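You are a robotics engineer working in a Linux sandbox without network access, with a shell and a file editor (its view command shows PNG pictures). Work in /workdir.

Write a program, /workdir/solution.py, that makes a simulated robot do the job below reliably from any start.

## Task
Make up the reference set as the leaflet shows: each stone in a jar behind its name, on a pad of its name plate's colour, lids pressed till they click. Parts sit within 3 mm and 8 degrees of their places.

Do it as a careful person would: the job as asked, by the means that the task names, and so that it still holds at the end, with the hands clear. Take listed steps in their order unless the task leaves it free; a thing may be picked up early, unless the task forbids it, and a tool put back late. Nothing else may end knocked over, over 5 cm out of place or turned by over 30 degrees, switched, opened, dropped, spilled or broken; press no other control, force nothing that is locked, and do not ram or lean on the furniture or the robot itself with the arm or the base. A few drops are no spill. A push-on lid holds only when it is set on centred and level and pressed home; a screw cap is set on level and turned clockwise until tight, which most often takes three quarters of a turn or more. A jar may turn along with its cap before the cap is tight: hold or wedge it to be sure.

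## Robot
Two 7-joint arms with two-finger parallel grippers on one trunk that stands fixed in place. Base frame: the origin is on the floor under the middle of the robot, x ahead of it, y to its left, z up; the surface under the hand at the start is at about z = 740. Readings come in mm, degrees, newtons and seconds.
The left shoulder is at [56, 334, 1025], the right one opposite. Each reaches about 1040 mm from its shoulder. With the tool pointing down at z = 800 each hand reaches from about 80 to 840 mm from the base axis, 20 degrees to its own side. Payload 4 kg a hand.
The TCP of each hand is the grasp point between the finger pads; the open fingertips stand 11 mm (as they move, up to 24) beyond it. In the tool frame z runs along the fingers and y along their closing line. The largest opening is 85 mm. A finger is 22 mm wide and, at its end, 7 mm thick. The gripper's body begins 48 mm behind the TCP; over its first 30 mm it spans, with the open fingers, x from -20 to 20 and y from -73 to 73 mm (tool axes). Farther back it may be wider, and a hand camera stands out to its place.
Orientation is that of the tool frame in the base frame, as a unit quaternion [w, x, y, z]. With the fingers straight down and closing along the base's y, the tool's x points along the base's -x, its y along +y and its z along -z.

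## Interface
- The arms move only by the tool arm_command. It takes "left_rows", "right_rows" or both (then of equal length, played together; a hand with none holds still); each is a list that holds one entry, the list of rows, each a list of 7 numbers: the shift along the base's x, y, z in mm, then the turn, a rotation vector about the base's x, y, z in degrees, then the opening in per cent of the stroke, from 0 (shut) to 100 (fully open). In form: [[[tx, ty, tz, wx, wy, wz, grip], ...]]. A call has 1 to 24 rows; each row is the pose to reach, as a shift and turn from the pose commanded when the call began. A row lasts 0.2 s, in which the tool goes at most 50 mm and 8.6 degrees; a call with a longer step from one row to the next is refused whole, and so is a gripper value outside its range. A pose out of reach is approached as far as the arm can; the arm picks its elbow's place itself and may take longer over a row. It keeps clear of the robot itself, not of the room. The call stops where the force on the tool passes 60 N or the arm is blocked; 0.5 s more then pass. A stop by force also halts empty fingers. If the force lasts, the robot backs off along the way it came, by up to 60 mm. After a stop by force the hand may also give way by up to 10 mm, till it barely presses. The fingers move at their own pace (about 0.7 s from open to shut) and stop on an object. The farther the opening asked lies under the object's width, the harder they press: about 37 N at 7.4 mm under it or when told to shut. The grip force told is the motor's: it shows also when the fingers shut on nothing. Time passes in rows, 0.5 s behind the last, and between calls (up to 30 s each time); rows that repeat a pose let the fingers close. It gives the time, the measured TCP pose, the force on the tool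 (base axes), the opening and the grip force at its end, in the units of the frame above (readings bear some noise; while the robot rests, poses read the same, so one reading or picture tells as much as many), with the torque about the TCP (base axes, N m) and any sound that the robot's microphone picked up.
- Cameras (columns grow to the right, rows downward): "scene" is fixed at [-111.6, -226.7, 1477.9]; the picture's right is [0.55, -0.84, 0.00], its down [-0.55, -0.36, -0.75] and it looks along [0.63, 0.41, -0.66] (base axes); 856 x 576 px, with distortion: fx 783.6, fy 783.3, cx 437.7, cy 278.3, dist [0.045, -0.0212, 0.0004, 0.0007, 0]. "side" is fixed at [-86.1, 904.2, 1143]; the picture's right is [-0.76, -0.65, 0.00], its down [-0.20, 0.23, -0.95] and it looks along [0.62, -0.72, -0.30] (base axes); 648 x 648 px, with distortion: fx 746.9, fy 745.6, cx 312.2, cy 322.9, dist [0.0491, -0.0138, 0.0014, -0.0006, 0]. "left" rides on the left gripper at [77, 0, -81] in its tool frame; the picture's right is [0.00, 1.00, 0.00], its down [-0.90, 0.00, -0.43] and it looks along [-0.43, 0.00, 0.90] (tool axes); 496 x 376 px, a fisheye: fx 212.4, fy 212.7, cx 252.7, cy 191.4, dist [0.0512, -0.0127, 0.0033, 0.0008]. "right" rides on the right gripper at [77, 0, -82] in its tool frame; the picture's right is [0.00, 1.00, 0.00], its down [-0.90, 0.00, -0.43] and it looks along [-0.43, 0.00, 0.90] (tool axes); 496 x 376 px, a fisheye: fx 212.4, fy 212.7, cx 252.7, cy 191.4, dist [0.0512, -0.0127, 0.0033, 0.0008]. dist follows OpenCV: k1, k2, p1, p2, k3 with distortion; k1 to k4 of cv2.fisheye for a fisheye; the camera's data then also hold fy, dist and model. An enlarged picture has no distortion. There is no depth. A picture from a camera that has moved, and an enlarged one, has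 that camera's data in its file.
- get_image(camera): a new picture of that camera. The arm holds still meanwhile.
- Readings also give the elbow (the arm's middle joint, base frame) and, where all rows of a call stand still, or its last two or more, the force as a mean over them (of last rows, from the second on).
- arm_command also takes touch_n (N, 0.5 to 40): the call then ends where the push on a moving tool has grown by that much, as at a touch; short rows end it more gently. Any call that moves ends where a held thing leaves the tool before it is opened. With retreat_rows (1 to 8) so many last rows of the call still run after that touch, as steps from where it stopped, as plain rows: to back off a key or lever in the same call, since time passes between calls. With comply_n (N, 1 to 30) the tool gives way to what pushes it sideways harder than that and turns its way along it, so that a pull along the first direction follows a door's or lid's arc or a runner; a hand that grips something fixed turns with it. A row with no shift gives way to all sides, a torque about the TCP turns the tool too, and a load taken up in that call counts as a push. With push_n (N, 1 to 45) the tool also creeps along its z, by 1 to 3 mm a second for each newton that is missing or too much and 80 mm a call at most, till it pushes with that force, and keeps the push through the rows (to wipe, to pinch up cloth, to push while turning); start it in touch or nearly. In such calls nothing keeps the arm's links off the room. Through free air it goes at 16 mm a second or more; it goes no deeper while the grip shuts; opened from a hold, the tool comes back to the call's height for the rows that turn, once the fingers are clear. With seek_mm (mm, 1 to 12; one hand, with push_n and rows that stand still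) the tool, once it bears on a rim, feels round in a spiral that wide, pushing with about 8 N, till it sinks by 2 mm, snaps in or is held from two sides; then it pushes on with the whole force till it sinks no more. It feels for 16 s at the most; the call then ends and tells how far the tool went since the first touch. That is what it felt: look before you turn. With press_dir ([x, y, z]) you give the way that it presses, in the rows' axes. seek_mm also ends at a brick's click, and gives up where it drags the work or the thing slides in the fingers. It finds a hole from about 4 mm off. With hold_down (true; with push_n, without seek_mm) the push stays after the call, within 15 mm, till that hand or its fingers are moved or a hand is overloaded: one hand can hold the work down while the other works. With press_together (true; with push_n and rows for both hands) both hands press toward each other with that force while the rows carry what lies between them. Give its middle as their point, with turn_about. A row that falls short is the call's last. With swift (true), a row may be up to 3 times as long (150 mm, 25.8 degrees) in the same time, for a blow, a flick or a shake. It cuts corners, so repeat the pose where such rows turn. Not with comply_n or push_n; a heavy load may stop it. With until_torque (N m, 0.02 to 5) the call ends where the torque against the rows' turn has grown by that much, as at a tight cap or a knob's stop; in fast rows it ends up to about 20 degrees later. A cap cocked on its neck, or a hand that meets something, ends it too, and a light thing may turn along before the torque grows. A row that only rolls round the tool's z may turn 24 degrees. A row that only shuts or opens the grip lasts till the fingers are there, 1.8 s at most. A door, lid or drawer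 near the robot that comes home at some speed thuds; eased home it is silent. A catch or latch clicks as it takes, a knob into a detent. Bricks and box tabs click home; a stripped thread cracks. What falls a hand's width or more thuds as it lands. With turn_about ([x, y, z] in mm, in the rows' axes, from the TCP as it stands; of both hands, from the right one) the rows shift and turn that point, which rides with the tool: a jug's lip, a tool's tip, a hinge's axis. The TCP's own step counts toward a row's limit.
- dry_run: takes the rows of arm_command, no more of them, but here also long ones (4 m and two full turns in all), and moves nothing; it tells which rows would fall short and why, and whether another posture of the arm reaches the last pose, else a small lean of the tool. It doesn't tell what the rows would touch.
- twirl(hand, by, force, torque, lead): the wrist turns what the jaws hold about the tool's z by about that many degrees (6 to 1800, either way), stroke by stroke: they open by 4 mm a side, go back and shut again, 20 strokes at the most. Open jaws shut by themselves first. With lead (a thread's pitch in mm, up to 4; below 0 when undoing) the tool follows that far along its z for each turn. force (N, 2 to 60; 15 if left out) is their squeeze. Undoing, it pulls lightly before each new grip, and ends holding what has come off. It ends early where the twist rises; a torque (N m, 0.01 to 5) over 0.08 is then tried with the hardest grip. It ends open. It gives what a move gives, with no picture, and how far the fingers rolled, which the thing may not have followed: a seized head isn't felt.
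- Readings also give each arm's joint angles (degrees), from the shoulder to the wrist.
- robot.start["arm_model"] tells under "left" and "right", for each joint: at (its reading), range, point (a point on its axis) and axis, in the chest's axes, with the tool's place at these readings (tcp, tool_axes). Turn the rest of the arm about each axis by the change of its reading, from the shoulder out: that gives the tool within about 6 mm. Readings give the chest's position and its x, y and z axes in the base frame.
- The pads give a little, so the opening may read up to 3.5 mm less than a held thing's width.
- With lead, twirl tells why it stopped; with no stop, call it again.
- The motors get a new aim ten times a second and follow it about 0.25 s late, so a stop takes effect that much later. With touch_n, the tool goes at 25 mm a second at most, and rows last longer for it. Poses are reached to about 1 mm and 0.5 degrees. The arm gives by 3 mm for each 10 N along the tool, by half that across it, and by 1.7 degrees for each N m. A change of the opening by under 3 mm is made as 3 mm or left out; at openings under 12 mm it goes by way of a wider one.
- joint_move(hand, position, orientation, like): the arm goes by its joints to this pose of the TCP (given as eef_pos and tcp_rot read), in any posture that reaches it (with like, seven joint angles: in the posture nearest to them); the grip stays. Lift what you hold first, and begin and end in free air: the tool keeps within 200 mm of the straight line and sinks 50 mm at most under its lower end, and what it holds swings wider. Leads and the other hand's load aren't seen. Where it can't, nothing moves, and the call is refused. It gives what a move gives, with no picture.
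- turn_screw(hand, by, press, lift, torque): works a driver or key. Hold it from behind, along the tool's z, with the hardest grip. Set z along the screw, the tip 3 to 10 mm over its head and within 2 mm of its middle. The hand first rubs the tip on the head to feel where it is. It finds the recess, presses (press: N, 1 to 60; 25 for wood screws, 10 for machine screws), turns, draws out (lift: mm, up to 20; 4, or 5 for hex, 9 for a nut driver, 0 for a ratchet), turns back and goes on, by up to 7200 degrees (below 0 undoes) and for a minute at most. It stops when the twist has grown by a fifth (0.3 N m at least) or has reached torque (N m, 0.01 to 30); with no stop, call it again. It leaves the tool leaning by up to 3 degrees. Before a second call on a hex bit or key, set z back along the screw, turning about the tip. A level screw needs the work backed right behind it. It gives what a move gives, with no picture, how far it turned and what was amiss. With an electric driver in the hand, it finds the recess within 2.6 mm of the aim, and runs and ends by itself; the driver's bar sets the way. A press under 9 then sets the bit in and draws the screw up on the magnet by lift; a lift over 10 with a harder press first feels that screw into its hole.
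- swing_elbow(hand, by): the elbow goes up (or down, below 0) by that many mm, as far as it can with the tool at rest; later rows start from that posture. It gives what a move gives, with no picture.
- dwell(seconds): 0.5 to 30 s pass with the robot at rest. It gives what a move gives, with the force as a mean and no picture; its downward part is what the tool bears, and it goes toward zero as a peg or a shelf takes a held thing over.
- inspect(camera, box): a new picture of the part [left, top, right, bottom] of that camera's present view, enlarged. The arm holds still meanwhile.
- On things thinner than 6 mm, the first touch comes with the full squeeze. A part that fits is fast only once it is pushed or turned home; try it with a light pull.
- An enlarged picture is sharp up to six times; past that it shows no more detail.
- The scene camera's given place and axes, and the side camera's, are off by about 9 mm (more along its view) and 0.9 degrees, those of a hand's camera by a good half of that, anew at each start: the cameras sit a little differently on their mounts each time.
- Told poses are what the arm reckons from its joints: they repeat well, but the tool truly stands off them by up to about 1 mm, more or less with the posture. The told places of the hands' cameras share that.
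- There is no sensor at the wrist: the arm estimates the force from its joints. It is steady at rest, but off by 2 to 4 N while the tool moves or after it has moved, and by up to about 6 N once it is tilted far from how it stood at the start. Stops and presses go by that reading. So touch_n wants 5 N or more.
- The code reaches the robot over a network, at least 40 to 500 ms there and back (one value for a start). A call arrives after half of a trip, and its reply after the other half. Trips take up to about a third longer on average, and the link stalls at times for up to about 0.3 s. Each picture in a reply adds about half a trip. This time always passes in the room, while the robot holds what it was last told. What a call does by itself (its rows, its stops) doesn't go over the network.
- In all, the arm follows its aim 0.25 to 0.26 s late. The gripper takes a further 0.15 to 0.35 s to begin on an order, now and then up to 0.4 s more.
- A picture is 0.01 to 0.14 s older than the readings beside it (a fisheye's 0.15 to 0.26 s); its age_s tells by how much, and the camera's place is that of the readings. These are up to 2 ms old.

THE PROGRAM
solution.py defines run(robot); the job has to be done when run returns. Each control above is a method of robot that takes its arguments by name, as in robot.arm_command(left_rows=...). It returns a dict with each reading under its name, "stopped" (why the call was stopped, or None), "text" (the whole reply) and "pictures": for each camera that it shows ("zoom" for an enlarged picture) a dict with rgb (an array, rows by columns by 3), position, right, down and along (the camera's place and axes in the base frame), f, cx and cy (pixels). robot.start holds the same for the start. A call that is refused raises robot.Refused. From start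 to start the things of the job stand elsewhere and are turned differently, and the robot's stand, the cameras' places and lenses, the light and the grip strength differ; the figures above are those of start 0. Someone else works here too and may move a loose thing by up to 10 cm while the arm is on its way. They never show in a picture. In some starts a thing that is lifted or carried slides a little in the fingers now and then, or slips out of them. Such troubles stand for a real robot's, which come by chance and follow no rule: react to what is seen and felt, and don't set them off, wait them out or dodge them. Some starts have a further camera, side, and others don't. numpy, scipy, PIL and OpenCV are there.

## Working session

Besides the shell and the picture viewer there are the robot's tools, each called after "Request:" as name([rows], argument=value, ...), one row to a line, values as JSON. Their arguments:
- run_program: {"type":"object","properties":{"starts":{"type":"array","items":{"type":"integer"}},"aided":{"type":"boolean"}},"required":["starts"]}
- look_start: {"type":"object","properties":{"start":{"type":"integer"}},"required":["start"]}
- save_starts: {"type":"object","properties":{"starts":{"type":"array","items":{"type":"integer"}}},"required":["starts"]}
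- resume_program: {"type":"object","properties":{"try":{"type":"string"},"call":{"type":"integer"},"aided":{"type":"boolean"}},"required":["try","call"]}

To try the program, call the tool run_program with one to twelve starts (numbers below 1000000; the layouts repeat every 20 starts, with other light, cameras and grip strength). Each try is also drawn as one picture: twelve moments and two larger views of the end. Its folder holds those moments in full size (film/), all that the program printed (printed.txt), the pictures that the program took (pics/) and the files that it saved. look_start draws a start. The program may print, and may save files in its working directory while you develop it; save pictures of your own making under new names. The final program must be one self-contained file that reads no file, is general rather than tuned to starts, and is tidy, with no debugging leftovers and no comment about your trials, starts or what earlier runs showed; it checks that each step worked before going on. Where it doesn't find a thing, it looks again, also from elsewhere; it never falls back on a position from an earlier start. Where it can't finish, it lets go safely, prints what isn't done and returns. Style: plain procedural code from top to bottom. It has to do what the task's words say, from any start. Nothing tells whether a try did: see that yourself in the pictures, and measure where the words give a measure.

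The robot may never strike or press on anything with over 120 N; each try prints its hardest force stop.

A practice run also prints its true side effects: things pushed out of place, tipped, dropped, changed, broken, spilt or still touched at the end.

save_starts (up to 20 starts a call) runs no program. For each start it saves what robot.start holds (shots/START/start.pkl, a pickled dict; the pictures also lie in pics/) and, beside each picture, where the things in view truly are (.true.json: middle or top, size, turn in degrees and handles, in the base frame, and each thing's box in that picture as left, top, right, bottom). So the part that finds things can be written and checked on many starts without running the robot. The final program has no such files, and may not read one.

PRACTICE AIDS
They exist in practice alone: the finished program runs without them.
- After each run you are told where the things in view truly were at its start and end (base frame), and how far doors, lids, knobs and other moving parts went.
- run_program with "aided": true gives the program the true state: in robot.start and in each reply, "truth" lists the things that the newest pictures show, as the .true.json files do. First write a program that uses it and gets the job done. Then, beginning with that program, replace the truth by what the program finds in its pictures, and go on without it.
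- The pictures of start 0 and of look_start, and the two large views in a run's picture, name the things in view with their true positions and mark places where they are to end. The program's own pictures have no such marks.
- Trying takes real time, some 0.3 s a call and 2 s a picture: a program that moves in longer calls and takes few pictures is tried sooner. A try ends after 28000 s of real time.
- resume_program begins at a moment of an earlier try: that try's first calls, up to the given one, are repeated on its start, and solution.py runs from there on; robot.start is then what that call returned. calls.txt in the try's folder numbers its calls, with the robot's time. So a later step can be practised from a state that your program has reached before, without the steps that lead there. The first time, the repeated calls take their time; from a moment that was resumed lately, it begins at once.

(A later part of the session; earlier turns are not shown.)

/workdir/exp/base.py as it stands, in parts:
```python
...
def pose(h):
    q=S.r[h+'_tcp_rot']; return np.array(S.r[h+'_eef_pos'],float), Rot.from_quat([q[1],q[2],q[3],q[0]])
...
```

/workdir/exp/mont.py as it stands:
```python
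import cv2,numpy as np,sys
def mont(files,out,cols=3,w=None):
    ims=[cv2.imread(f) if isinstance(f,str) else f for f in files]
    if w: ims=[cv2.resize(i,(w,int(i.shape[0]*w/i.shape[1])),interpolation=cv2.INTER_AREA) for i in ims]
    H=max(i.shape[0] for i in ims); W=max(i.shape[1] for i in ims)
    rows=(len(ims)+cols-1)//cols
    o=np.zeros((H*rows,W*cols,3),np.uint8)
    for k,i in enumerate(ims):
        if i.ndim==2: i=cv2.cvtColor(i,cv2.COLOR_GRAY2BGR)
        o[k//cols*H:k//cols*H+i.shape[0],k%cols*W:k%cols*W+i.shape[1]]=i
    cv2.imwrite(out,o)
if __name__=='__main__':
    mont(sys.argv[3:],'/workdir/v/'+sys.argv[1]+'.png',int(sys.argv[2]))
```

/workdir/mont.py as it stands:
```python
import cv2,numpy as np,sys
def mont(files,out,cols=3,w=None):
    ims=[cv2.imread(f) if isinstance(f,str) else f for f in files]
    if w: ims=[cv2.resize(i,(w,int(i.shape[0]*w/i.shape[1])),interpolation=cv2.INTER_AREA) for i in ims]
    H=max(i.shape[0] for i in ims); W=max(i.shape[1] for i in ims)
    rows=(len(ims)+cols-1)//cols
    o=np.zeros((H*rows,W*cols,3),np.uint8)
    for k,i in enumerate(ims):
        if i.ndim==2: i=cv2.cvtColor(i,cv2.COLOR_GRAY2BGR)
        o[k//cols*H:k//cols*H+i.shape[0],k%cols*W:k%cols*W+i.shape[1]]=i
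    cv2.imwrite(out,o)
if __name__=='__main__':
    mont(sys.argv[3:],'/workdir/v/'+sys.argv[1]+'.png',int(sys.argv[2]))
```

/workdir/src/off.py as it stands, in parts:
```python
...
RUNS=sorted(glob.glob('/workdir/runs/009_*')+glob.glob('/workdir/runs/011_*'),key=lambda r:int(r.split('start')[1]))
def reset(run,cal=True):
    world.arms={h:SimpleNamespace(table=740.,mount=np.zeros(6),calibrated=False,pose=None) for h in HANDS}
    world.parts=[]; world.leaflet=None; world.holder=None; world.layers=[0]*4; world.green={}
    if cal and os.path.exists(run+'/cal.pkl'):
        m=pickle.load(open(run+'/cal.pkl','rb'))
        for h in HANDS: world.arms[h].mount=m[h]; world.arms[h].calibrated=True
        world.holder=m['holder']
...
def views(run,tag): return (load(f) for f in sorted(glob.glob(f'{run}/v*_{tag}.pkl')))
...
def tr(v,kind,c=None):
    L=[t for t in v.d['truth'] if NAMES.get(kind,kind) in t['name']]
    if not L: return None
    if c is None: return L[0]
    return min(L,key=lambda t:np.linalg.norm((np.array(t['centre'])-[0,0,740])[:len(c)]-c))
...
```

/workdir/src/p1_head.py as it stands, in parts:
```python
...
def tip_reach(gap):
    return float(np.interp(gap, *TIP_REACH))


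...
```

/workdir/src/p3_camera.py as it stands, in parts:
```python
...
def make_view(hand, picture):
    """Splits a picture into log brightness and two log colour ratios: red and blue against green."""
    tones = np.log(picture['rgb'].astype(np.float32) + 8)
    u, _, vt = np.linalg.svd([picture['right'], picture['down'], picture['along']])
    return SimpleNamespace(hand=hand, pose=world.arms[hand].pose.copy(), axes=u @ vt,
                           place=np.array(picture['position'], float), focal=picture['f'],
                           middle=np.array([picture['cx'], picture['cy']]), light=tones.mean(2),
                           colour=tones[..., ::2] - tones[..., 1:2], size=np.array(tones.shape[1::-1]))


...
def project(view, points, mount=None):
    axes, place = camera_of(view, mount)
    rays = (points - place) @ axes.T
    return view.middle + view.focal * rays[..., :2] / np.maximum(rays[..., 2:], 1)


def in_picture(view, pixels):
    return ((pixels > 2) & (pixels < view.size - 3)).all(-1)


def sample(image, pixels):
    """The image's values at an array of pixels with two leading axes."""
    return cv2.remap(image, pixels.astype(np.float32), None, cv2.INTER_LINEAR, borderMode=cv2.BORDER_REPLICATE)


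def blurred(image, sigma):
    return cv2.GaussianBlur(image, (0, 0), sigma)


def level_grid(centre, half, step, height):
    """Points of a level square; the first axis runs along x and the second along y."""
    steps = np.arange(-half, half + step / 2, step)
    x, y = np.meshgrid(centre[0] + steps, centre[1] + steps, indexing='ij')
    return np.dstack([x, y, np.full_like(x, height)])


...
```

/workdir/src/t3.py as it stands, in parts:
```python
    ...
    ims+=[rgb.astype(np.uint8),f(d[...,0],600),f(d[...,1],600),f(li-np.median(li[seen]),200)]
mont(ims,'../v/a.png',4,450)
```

View /workdir/v/a.png

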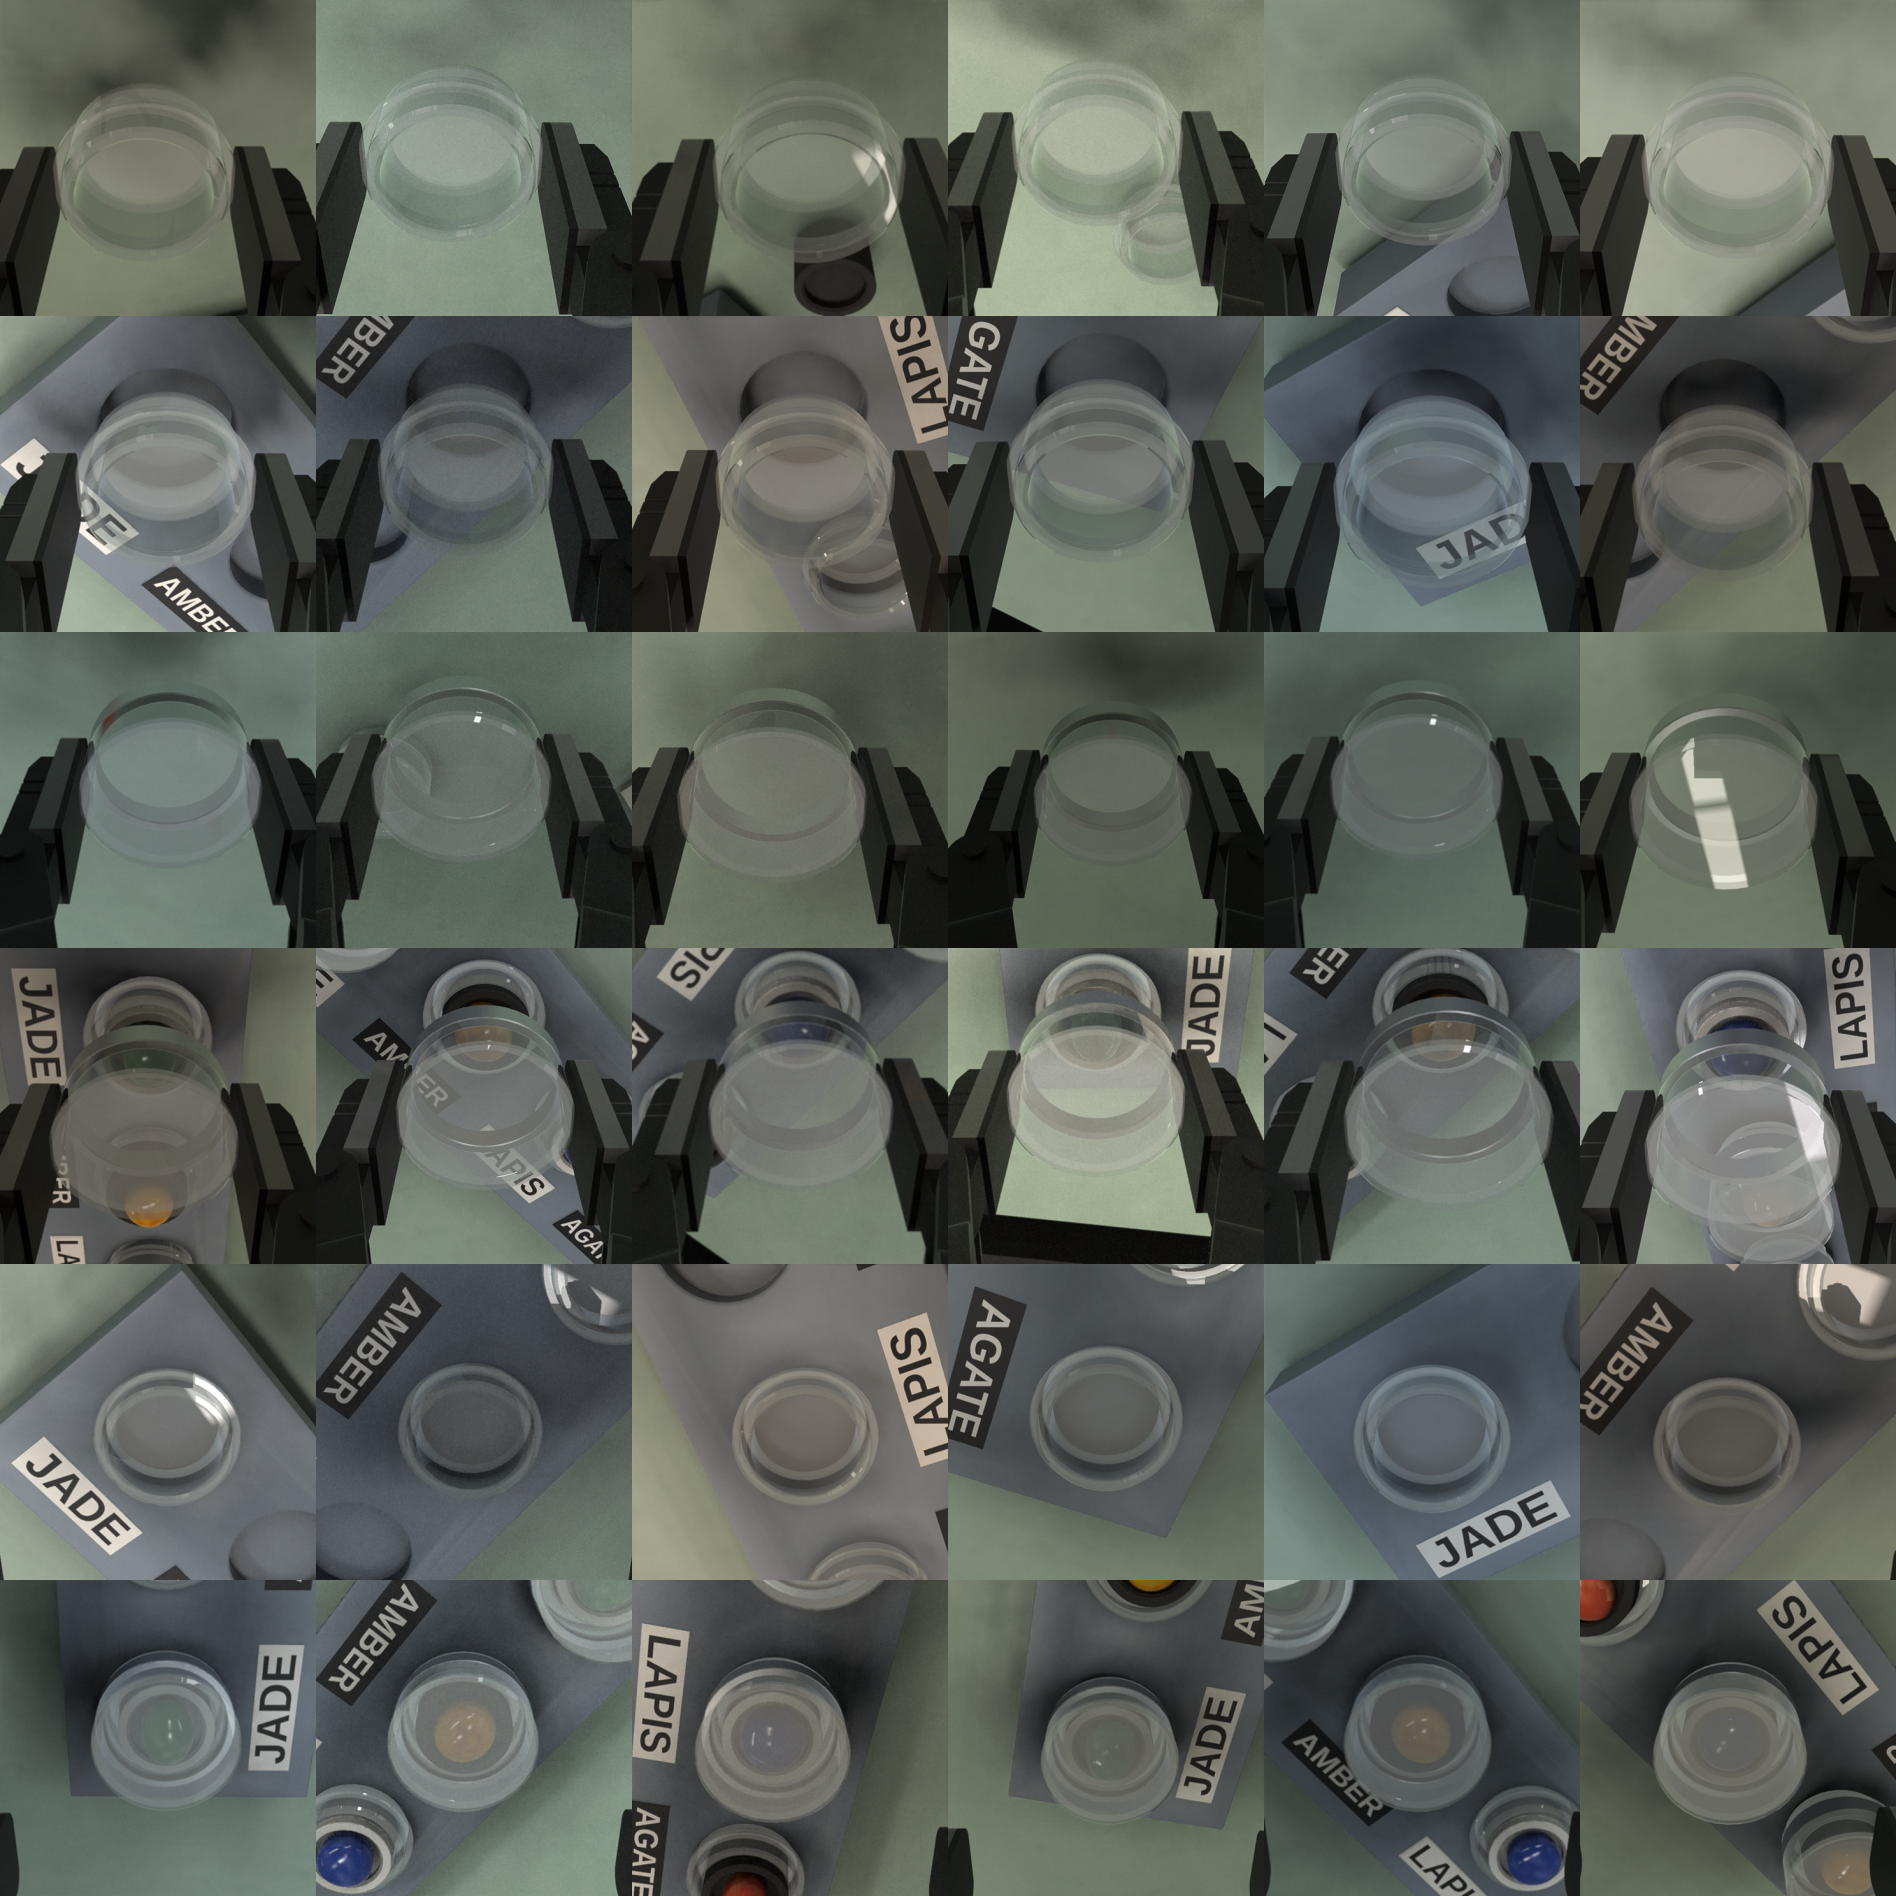

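View /workdir/v/b.png

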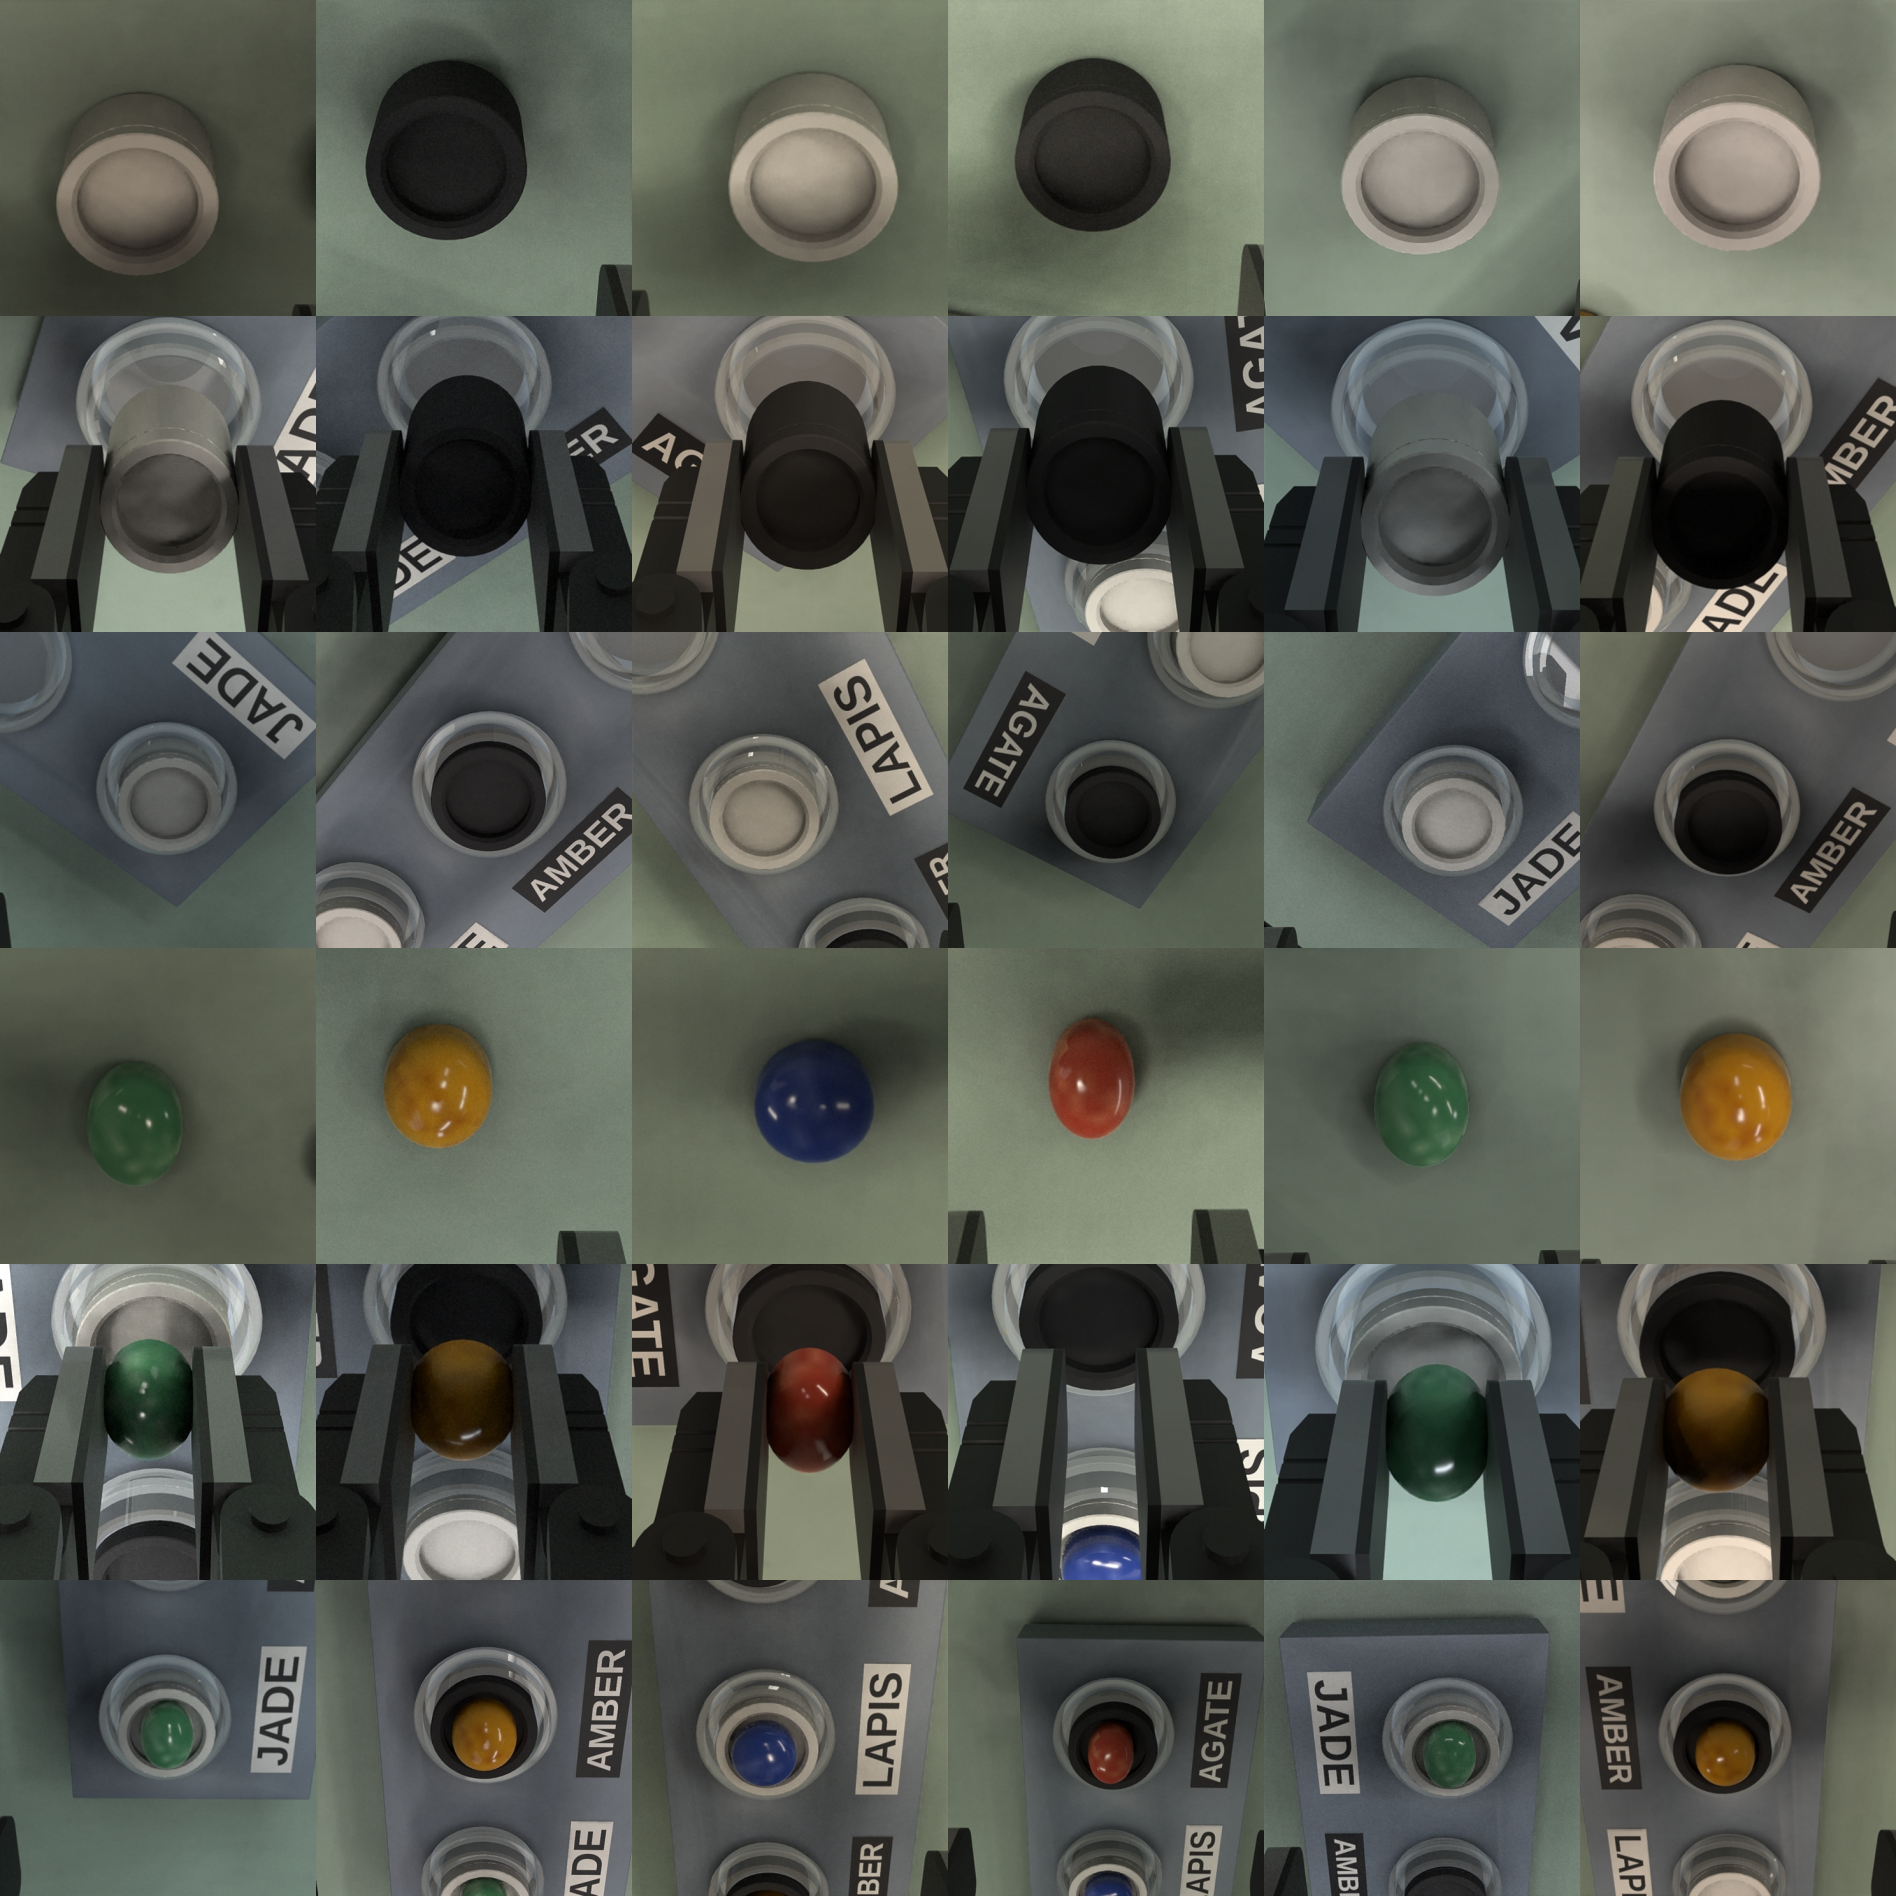

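```bash
cd /workdir/src; cat > p4_parts.py <<'E'


# ---------------------------------------------------------------- measuring round parts

@lru_cache(None)
def ring_stencil(radius, step):
    """The doubled angle of the outward direction, on a thin ring."""
    x, y, _ = level_grid((0, 0), 24, step, 0).transpose(2, 0, 1)
    weight = np.exp(-((np.hypot(x, y) - radius) / step) ** 2)
    turn = weight / weight.sum() * np.exp(2j * np.arctan2(y, x))
    return np.dstack([turn.real, turn.imag]).astype(np.float32)


def edge_turns(view, grid):
    """The doubled angle of the brightness slope over a level grid; faint and strong edges count alike."""
    pixels = project(view, grid)
    along_x, along_y = np.gradient(blurred(sample(view.smooth, pixels), 0.8))
    slope = along_x + 1j * along_y
    turn = in_picture(view, pixels) * slope ** 2 / (np.abs(slope) ** 2 + 2 * np.median(np.abs(slope)) ** 2 + 1e-9)
    return np.dstack([turn.real, turn.imag]).astype(np.float32)


def fit_rings(view, rings, centre, base, reach, step):
    """The place within reach where the picture's edges follow the rings best, and how well, from 0 to 1."""
    votes = sum(cv2.matchTemplate(edge_turns(view, level_grid(centre, 24 + reach, step, base + height)),
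                                  ring_stencil(radius, step), cv2.TM_CCORR) for radius, height in rings) / len(rings)
    peak = np.array(np.unravel_index(votes.argmax(), votes.shape))
    cells = np.indices(votes.shape).transpose(1, 2, 0)
    weight = np.clip(votes - votes.max() + 0.05, 0, None) * (np.abs(cells - peak).max(2) < 3)
    return centre[:2] - reach + step * np.tensordot(weight, cells, 2) / weight.sum(), votes.max()
E
python - <<'E'
s=open('p3_camera.py').read()
s=s.replace("light=tones.mean(2),","light=tones.mean(2), smooth=blurred(tones.mean(2),1),")
open('p3_camera.py','w').write(s)
E
cat > t5.py <<'E'
from off import *
from multiprocessing import Pool
cv2.setNumThreads(1)
R0={'jar':[(22.5,16),(19.7,22),(16.6,22),(16.6,4),(20,0)],'lid':[(22,24),(20.4,8.5),(23,8.5),(23,0)],'pad':[(16,22),(13,22),(12,18)]}
RS=np.arange(10,24,.2); ZS=np.arange(-2,26,.5)
def base_of(v,K):
    tag=v.d['tag']
    if tag=='close': return 0.
    if tag in('lifted','held'): return v.pose[2]-740-K.hold-tip_reach(K.width)
    return K.seat
def job(a):
    run,tag,fam=a; reset(run); out=[]
    for v in views(run,tag):
        K=KINDS[v.d['kind']]
        if K.family!=fam: continue
        b=base_of(v,K); t=tr(v,v.d['kind'],np.r_[v.d['centre'][:2],b+K.height/2])
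        if t is None or np.linalg.norm(np.array(t['centre'])-[*v.d['centre'][:2],740+b+K.height/2])>4: continue
        c,s=fit_rings(v,R0[fam],v.d['centre'],b,6,.3)
        A=np.radians(np.arange(0,360,3)); M=np.zeros((len(ZS),len(RS)))
        for i,z in enumerate(ZS):
            T=edge_turns(v,level_grid(c,30,.3,b+z))
            px=np.dstack([100+RS[:,None]*np.sin(A)/.3,100+RS[:,None]*np.cos(A)/.3])
            S=sample(T,px); M[i]=(S[...,0]*np.cos(2*A)+S[...,1]*np.sin(2*A)).mean(1)
        out.append((M,c-t['centre'][:2],s))
        if len(out)==2: break
    return out
ims=[]
with Pool(2) as p:
  for fam in R0:
    for tag in('close','held','done'):
        O=sum(p.map(job,[(r,tag,fam) for r in RUNS]),[])
        M=np.mean([o[0] for o in O],0); E=np.array([o[1] for o in O]); S=np.array([o[2] for o in O])
        from scipy.ndimage import maximum_filter
        pk=np.argwhere((M==maximum_filter(M,5))&(M>.25)); pk=sorted(pk,key=lambda q:-M[q[0],q[1]])[:9]
        print(fam,tag,len(O),'err max',np.abs(E).max(0),'score',S.min().round(2),S.mean().round(2),' '.join(f'({RS[j]:.1f},{ZS[i]:.1f}):{M[i,j]:.2f}' for i,j in pk))
        ims.append(cv2.applyColorMap(cv2.resize(np.clip(M[::-1]*350,0,255).astype(np.uint8),(420,420),interpolation=cv2.INTER_NEAREST),cv2.COLORMAP_INFERNO))
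mont(ims,'../v/a.png',3,420)
E
export OMP_NUM_THREADS=1 OPENBLAS_NUM_THREADS=1; time python t5.py
```

```text
jar close 32 err max [1.25 2.  ] score 0.53 0.66 (20.2,16.0):0.82 (22.2,12.5):0.82 (16.6,5.5):0.82 (22.4,14.5):0.79 (19.8,5.5):0.79 (16.6,21.5):0.76 (18.8,18.5):0.75 (21.6,19.0):0.68 (17.8,9.5):0.67
jar held 32 err max [3.19 3.3 ] score 0.35 0.46 (20.0,4.5):0.72 (22.4,16.0):0.66 (19.8,2.0):0.57 (20.6,17.5):0.57 (16.4,21.5):0.56 (18.4,19.5):0.54 (17.4,8.0):0.54 (19.2,0.5):0.54 (21.6,19.5):0.53
jar done 32 err max [1.28 1.36] score 0.58 0.69 (22.6,16.5):0.92 (19.8,5.0):0.91 (19.8,14.5):0.87 (20.6,10.0):0.86 (16.6,5.0):0.86 (22.2,12.5):0.80 (21.2,19.5):0.80 (16.8,21.0):0.80 (18.8,18.0):0.77
lid close 32 err max [2.42 1.72] score 0.59 0.7 (22.8,21.5):0.87 (20.4,8.0):0.86 (23.2,8.0):0.78 (21.8,25.0):0.77 (19.6,10.5):0.77 (22.2,4.5):0.76 (20.4,21.0):0.70 (23.2,2.5):0.65 (20.8,0.5):0.61
lid held 32 err max [3.81 1.68] score 0.4 0.47 (22.8,21.5):0.72 (23.0,23.0):0.65 (20.6,8.5):0.56 (22.0,24.0):0.54 (23.0,8.0):0.54 (21.4,10.0):0.51 (21.8,6.5):0.51 (20.2,2.0):0.48 (22.2,-1.0):0.47
lid done 30 err max [2.   1.63] score 0.6 0.69 (22.8,21.5):0.87 (20.4,8.5):0.76 (23.0,8.5):0.75 (22.2,5.0):0.74 (23.0,-0.5):0.74 (23.2,3.0):0.68 (19.6,6.0):0.68 (21.8,25.0):0.68 (21.4,3.0):0.67
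pad close 32 err max [1.29 1.81] score 0.74 0.83 (16.0,21.5):0.97 (12.4,20.5):0.96 (11.6,18.0):0.84 (11.2,22.5):0.75 (10.6,20.0):0.75 (13.4,14.5):0.69 (14.2,16.5):0.68 (17.4,6.0):0.65 (14.0,25.5):0.64
pad held 32 err max [4.61 3.44] score 0.38 0.44 (12.0,18.5):0.51 (10.0,20.5):0.50 (13.0,22.0):0.50 (12.4,20.5):0.47 (10.8,23.5):0.42 (14.2,24.0):0.41 (13.0,25.5):0.38 (13.4,16.5):0.35 (14.6,20.0):0.35
pad done 32 err max [1.44 1.65] score 0.63 0.76 (15.8,21.5):0.91 (12.4,20.5):0.90 (22.6,10.5):0.83 (17.2,18.5):0.77 (11.6,18.0):0.74 (21.4,14.5):0.73 (18.0,20.5):0.70 (11.2,22.5):0.68 (21.0,4.5):0.67
real	0m41.719s
user	1m19.447s
sys	0m1.123s
```

View /workdir/v/a.png

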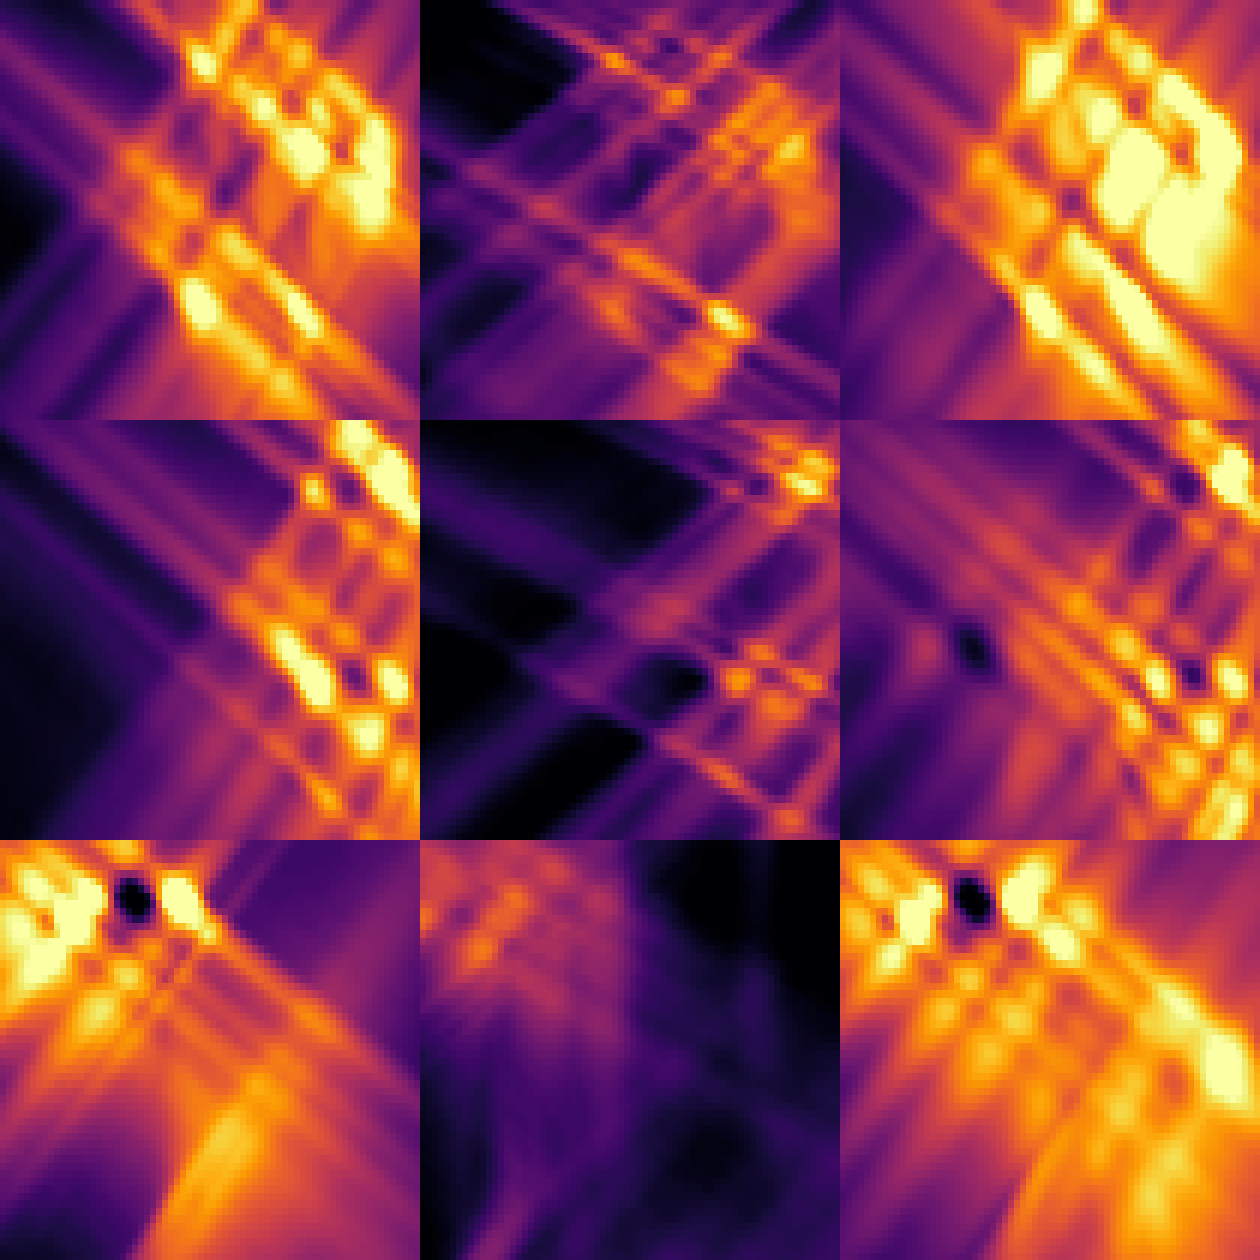

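```bash
cd /workdir/runs; python - <<'E'
import glob,re,numpy as np
for f in sorted(glob.glob('0[01][0-9]_*/log.txt')):
    if f[:3] not in('009','011'): continue
    cur=None;L={}
    for l in open(f):
        if '==' in l: cur=l.split('==')[1].split('[')[0]; L={}
        m=re.search(r'(lifted|held) in hand \[(.*?)\] yaw (\S+) tilt (\S+) (.*)',l)
        if m:
            L[m[1]]=(np.array(m[2].split(),float),float(m[3]),float(m[4]),m[5])
            if m[1]=='held' and 'lifted' in L:
                a,b=L['lifted'],L['held']; dy=(b[1]-a[1]+180)%360-180
                st=any(k in cur for k in('jade','amber','agate'))
                if np.abs(b[0]-a[0]).max()>1.6 or np.abs(b[0][[0,2]]).max()>1.9 or abs(dy)>2.2 or 1<b[2]<179 or (st and abs((b[1]+90)%180-90)>2.5): print(f[:11],cur,a[0],a[1],a[2],'->',b[0],b[1],b[2],b[3])
        if any(k in l for k in('SETBACK','MOVED','seek','not seen')): print('   ',f[:11],cur,l[:150].strip())
E
```

```text
    009_start1/  jar 0 left  107.8 seek 2.0 (array([ 5.827e+02,  8.320e+01,  7.895e+02,  2.290e+02, -0.000e+00,
    009_start2/  lid 1 right  514.7 SETBACK outer the right hand did not get through: out of reach
    009_start2/  lid 1 right  541.1 SETBACK outer the right hand did not get through: out of reach
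009_start4/  jade 0 left  [-0.3 -0.   0.2] -180.0 0.0 -> [-0.  -0.5 -0.1] 172.0 0.0 (16.7, 17.3)
    009_start4/  lid 1 right  569.2 SETBACK outer the right hand did not get through: out of reach
009_start4/  lid 1 right  [ 0.1 -0.7 -0.9] -0.1 0.0 -> [ 0.8 -0.2  0. ] 5.1 0.0 (45.6, 27.7)
    009_start4/  lid 1 right  599.5 SETBACK outer the right hand did not get through: out of reach
    009_start5/  lid 2 right  539.2 SETBACK outer the right hand did not get through: out of reach
011_start10  jar 2 left  [ 55.  -59.1 -49.8] 44.2 0.0 -> [ 61.8 -22.3 -33.7] 59.6 0.0 (37.2, 0.0)
011_start11  jar 0 left  [-0.1 -0.2 -0.2] 40.0 0.0 -> [ 0.1 -0.1  0. ] 37.0 0.0 (44.9, 43.5)
011_start11  agate 3 left  [-68.3 -55.2 -63.5] -178.9 0.0 -> [  74.4 -244.6  -62.9] -112.9 0.0 (11.7, 0.0)
011_start11  lid 1 left  [ 0.1  0.2 -0.7] -70.1 0.0 -> [-0.4  0.4 -0.8] -74.1 1.0 (45.6, 43.0)
    011_start12  black pad 3 left  332.3 PART MOVED 2 ([649.0, 228.0, 751.0], -91.0, 0)
    011_start12  black pad 3 left  334.7 PART MOVED ([649.0, 228.0, 751.0], -91.0, 0)
011_start13  black pad 1 left  [-1.1 -0.6 -1. ] -109.7 0.0 -> [-0.9 -0.6 -0.6] -104.0 0.0 (26.0, 5.0)
011_start14  black pad 1 left  [ 0.5 -0.3 -1.8] 109.1 0.0 -> [ 0.4 -0.5 -2.1] 108.9 0.0 (25.9, 6.0)
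    011_start18  jar 0 left  136.4 seek 6.7 (array([425.9, -17.6, 794.2, 213.8,  -0.3,   1.2]), 44.9, 24.6, [0.4, 0.8, -0.9]) ['the left tool went since the first touch: [-3.1, -0
    011_start18  black pad 3 left  324.8 PART MOVED 2 ([688.0, 208.0, 751.0], 97.0, 0)
    011_start18  black pad 3 left  327.2 PART MOVED ([688.0, 208.0, 751.0], 97.0, 0)
    011_start18  lid 1 right  563.4 seek 3.3 (array([435.4,  45.8, 803.1, -55.5,   0.8,   1.3]), 46.1, 27.8, [0.4, 0.8, 0.9]) ['the right tool went since the first touch: [-1.7, -2
011_start3/  white pad 2 left  [-21.  -78.4 -54.8] -94.1 0.0 -> [  0.2  66.7 -34.2] -38.0 0.0 (24.4, 0.1)
    011_start6/  jar 0 left  96.0 PART MOVED 2 ([288.0, 400.0, 751.0], -108.0, 0)
    011_start6/  jar 0 left  97.8 PART MOVED ([288.0, 400.0, 751.0], -108.0, 0)
    011_start7/  black pad 3 left  320.6 PART MOVED 2 ([669.0, 167.0, 751.0], -48.0, 0)
    011_start7/  black pad 3 left  323.0 PART MOVED ([669.0, 167.0, 751.0], -48.0, 0)
    011_start8/  white pad 0 left  209.1 SETBACK the left hand was stopped: stopped in row 4 (left hand): the held thing left the tool; the commanded pose is now the measured one (array
    011_start8/  white pad 0 left  219.5 PART MOVED ([634.0, 23.0, 756.0], -155.0, 90)
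    011_start8/  white pad 0 left  219.5 PART MOVED ([634.0, 23.0, 756.0], -155.0, 90)
    011_start8/  black pad 3 left  277.4 SETBACK the left hand was stopped: stopped in row 4 (left hand): the held thing left the tool; the commanded pose is now the measured one (array
011_start9/  white pad 0 left  [ -0.3  -0.2 -50.5] -89.9 0.0 -> [ 76.  -93.1 -50.3] -104.1 0.0 (23.6, 0.1)
    011_start9/  black pad 3 left  271.7 SETBACK the left hand was stopped: stopped in row 3 (left hand): the held thing left the tool; the commanded pose is now the measured one (array
```

```bash
cd /workdir/src; python - <<'E'
s=open('p4_parts.py').read()
s=s.replace('''    weight = np.exp(-((np.hypot(x, y) - radius) / step) ** 2)
    turn = weight / weight.sum() * np.exp(2j * np.arctan2(y, x))
''','''    thin, wide = (np.exp(-((np.hypot(x, y) - radius) / width) ** 2) for width in (step, 5 * step))
    turn = (thin / thin.sum() - 0.6 * wide / wide.sum()) * np.exp(2j * np.arctan2(y, x))
''').replace('level_grid((0, 0), 24, step','level_grid((0, 0), 27, step').replace('24 + reach','27 + reach')
s=s.replace('''    turn = in_picture(view, pixels) * slope ** 2 / (np.abs(slope) ** 2 + 2 * np.median(np.abs(slope)) ** 2 + 1e-9)
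''','''    power = np.abs(slope) ** 2
    turn = in_picture(view, pixels) * 2 * slope ** 2 / (power + 2 * blurred(power, 3) + 2 * np.median(power) + 1e-9)
''')
open('p4_parts.py','w').write(s)
E
sed -i "s/^R0=.*/R0={'jar':[(22.5,16),(19.7,22),(16.6,22),(16.6,5),(20,5),(20,16)],'lid':[(22.8,21.5),(20.4,8.5),(23,8.5),(23,0)],'pad':[(16,21.5),(12.5,21),(11.6,18),(16,0)]}/; s/in('close','held','done')/in('close','lifted','done')/; s/M>.25/M>.2/" t5.py
export OMP_NUM_THREADS=1 OPENBLAS_NUM_THREADS=1; time python t5.py
```

```text
jar close 32 err max [1.13 1.98] score 0.35 0.4 (16.6,5.5):0.82 (20.2,16.0):0.75 (19.8,5.5):0.74 (16.8,21.5):0.74 (22.2,12.5):0.71 (22.4,14.5):0.68 (18.8,18.5):0.64 (22.4,17.0):0.64 (19.4,0.0):0.60
jar lifted 32 err max [1.1  1.48] score 0.28 0.32 (16.4,22.0):0.79 (16.4,5.0):0.71 (20.0,5.0):0.66 (22.2,16.0):0.62 (18.4,19.5):0.60 (19.8,22.0):0.55 (17.2,8.5):0.53 (19.8,14.0):0.51 (18.6,7.0):0.50
jar done 32 err max [1.38 1.41] score 0.43 0.45 (19.8,5.5):0.91 (22.6,16.5):0.89 (16.4,5.5):0.89 (19.8,15.0):0.75 (16.8,21.5):0.75 (21.2,20.0):0.69 (18.0,25.5):0.68 (20.6,9.5):0.66 (18.6,18.0):0.65
lid close 32 err max [2.08 1.86] score 0.4 0.46 (20.4,8.5):0.92 (22.8,21.5):0.90 (23.0,8.5):0.86 (20.4,21.0):0.74 (21.8,25.5):0.69 (22.2,5.0):0.66 (21.2,24.0):0.56 (20.8,1.0):0.55 (21.8,18.5):0.53
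lid lifted 32 err max [2.91 1.73] score 0.26 0.34 (22.8,21.5):0.80 (20.4,8.5):0.66 (22.8,8.5):0.64 (21.2,10.5):0.61 (20.0,2.0):0.61 (21.6,7.0):0.55 (22.2,-1.0):0.54 (22.0,24.0):0.50 (18.4,4.0):0.44
lid done 30 err max [2.12 1.68] score 0.4 0.48 (22.8,21.5):0.83 (23.0,8.5):0.83 (20.4,8.5):0.79 (23.0,23.5):0.74 (23.0,-0.5):0.71 (19.6,6.0):0.64 (22.0,5.5):0.64 (19.4,11.0):0.62 (21.8,25.5):0.59
pad close 32 err max [1.29 1.77] score 0.39 0.45 (16.0,21.5):1.12 (12.2,20.5):1.00 (13.0,22.0):0.70 (11.4,18.0):0.69 (11.2,22.5):0.62 (14.0,25.0):0.59 (14.2,17.0):0.58 (13.2,14.5):0.57 (16.0,1.5):0.55
pad lifted 32 err max [3.4  3.57] score 0.17 0.19 (12.6,20.5):0.46 (11.6,18.0):0.40 (14.6,23.5):0.34 (16.0,21.5):0.31 (14.4,18.5):0.30 (15.2,19.5):0.27 (15.8,0.0):0.25 (14.4,14.5):0.24
pad done 32 err max [1.28 1.66] score 0.36 0.4 (12.2,20.5):0.96 (15.8,22.0):0.94 (13.0,22.0):0.64 (22.6,10.0):0.63 (11.6,18.5):0.63 (17.2,19.0):0.61 (11.0,23.0):0.60 (14.2,16.5):0.53 (15.8,14.0):0.53
real	0m45.626s
user	1m27.337s
sys	0m0.712s
```

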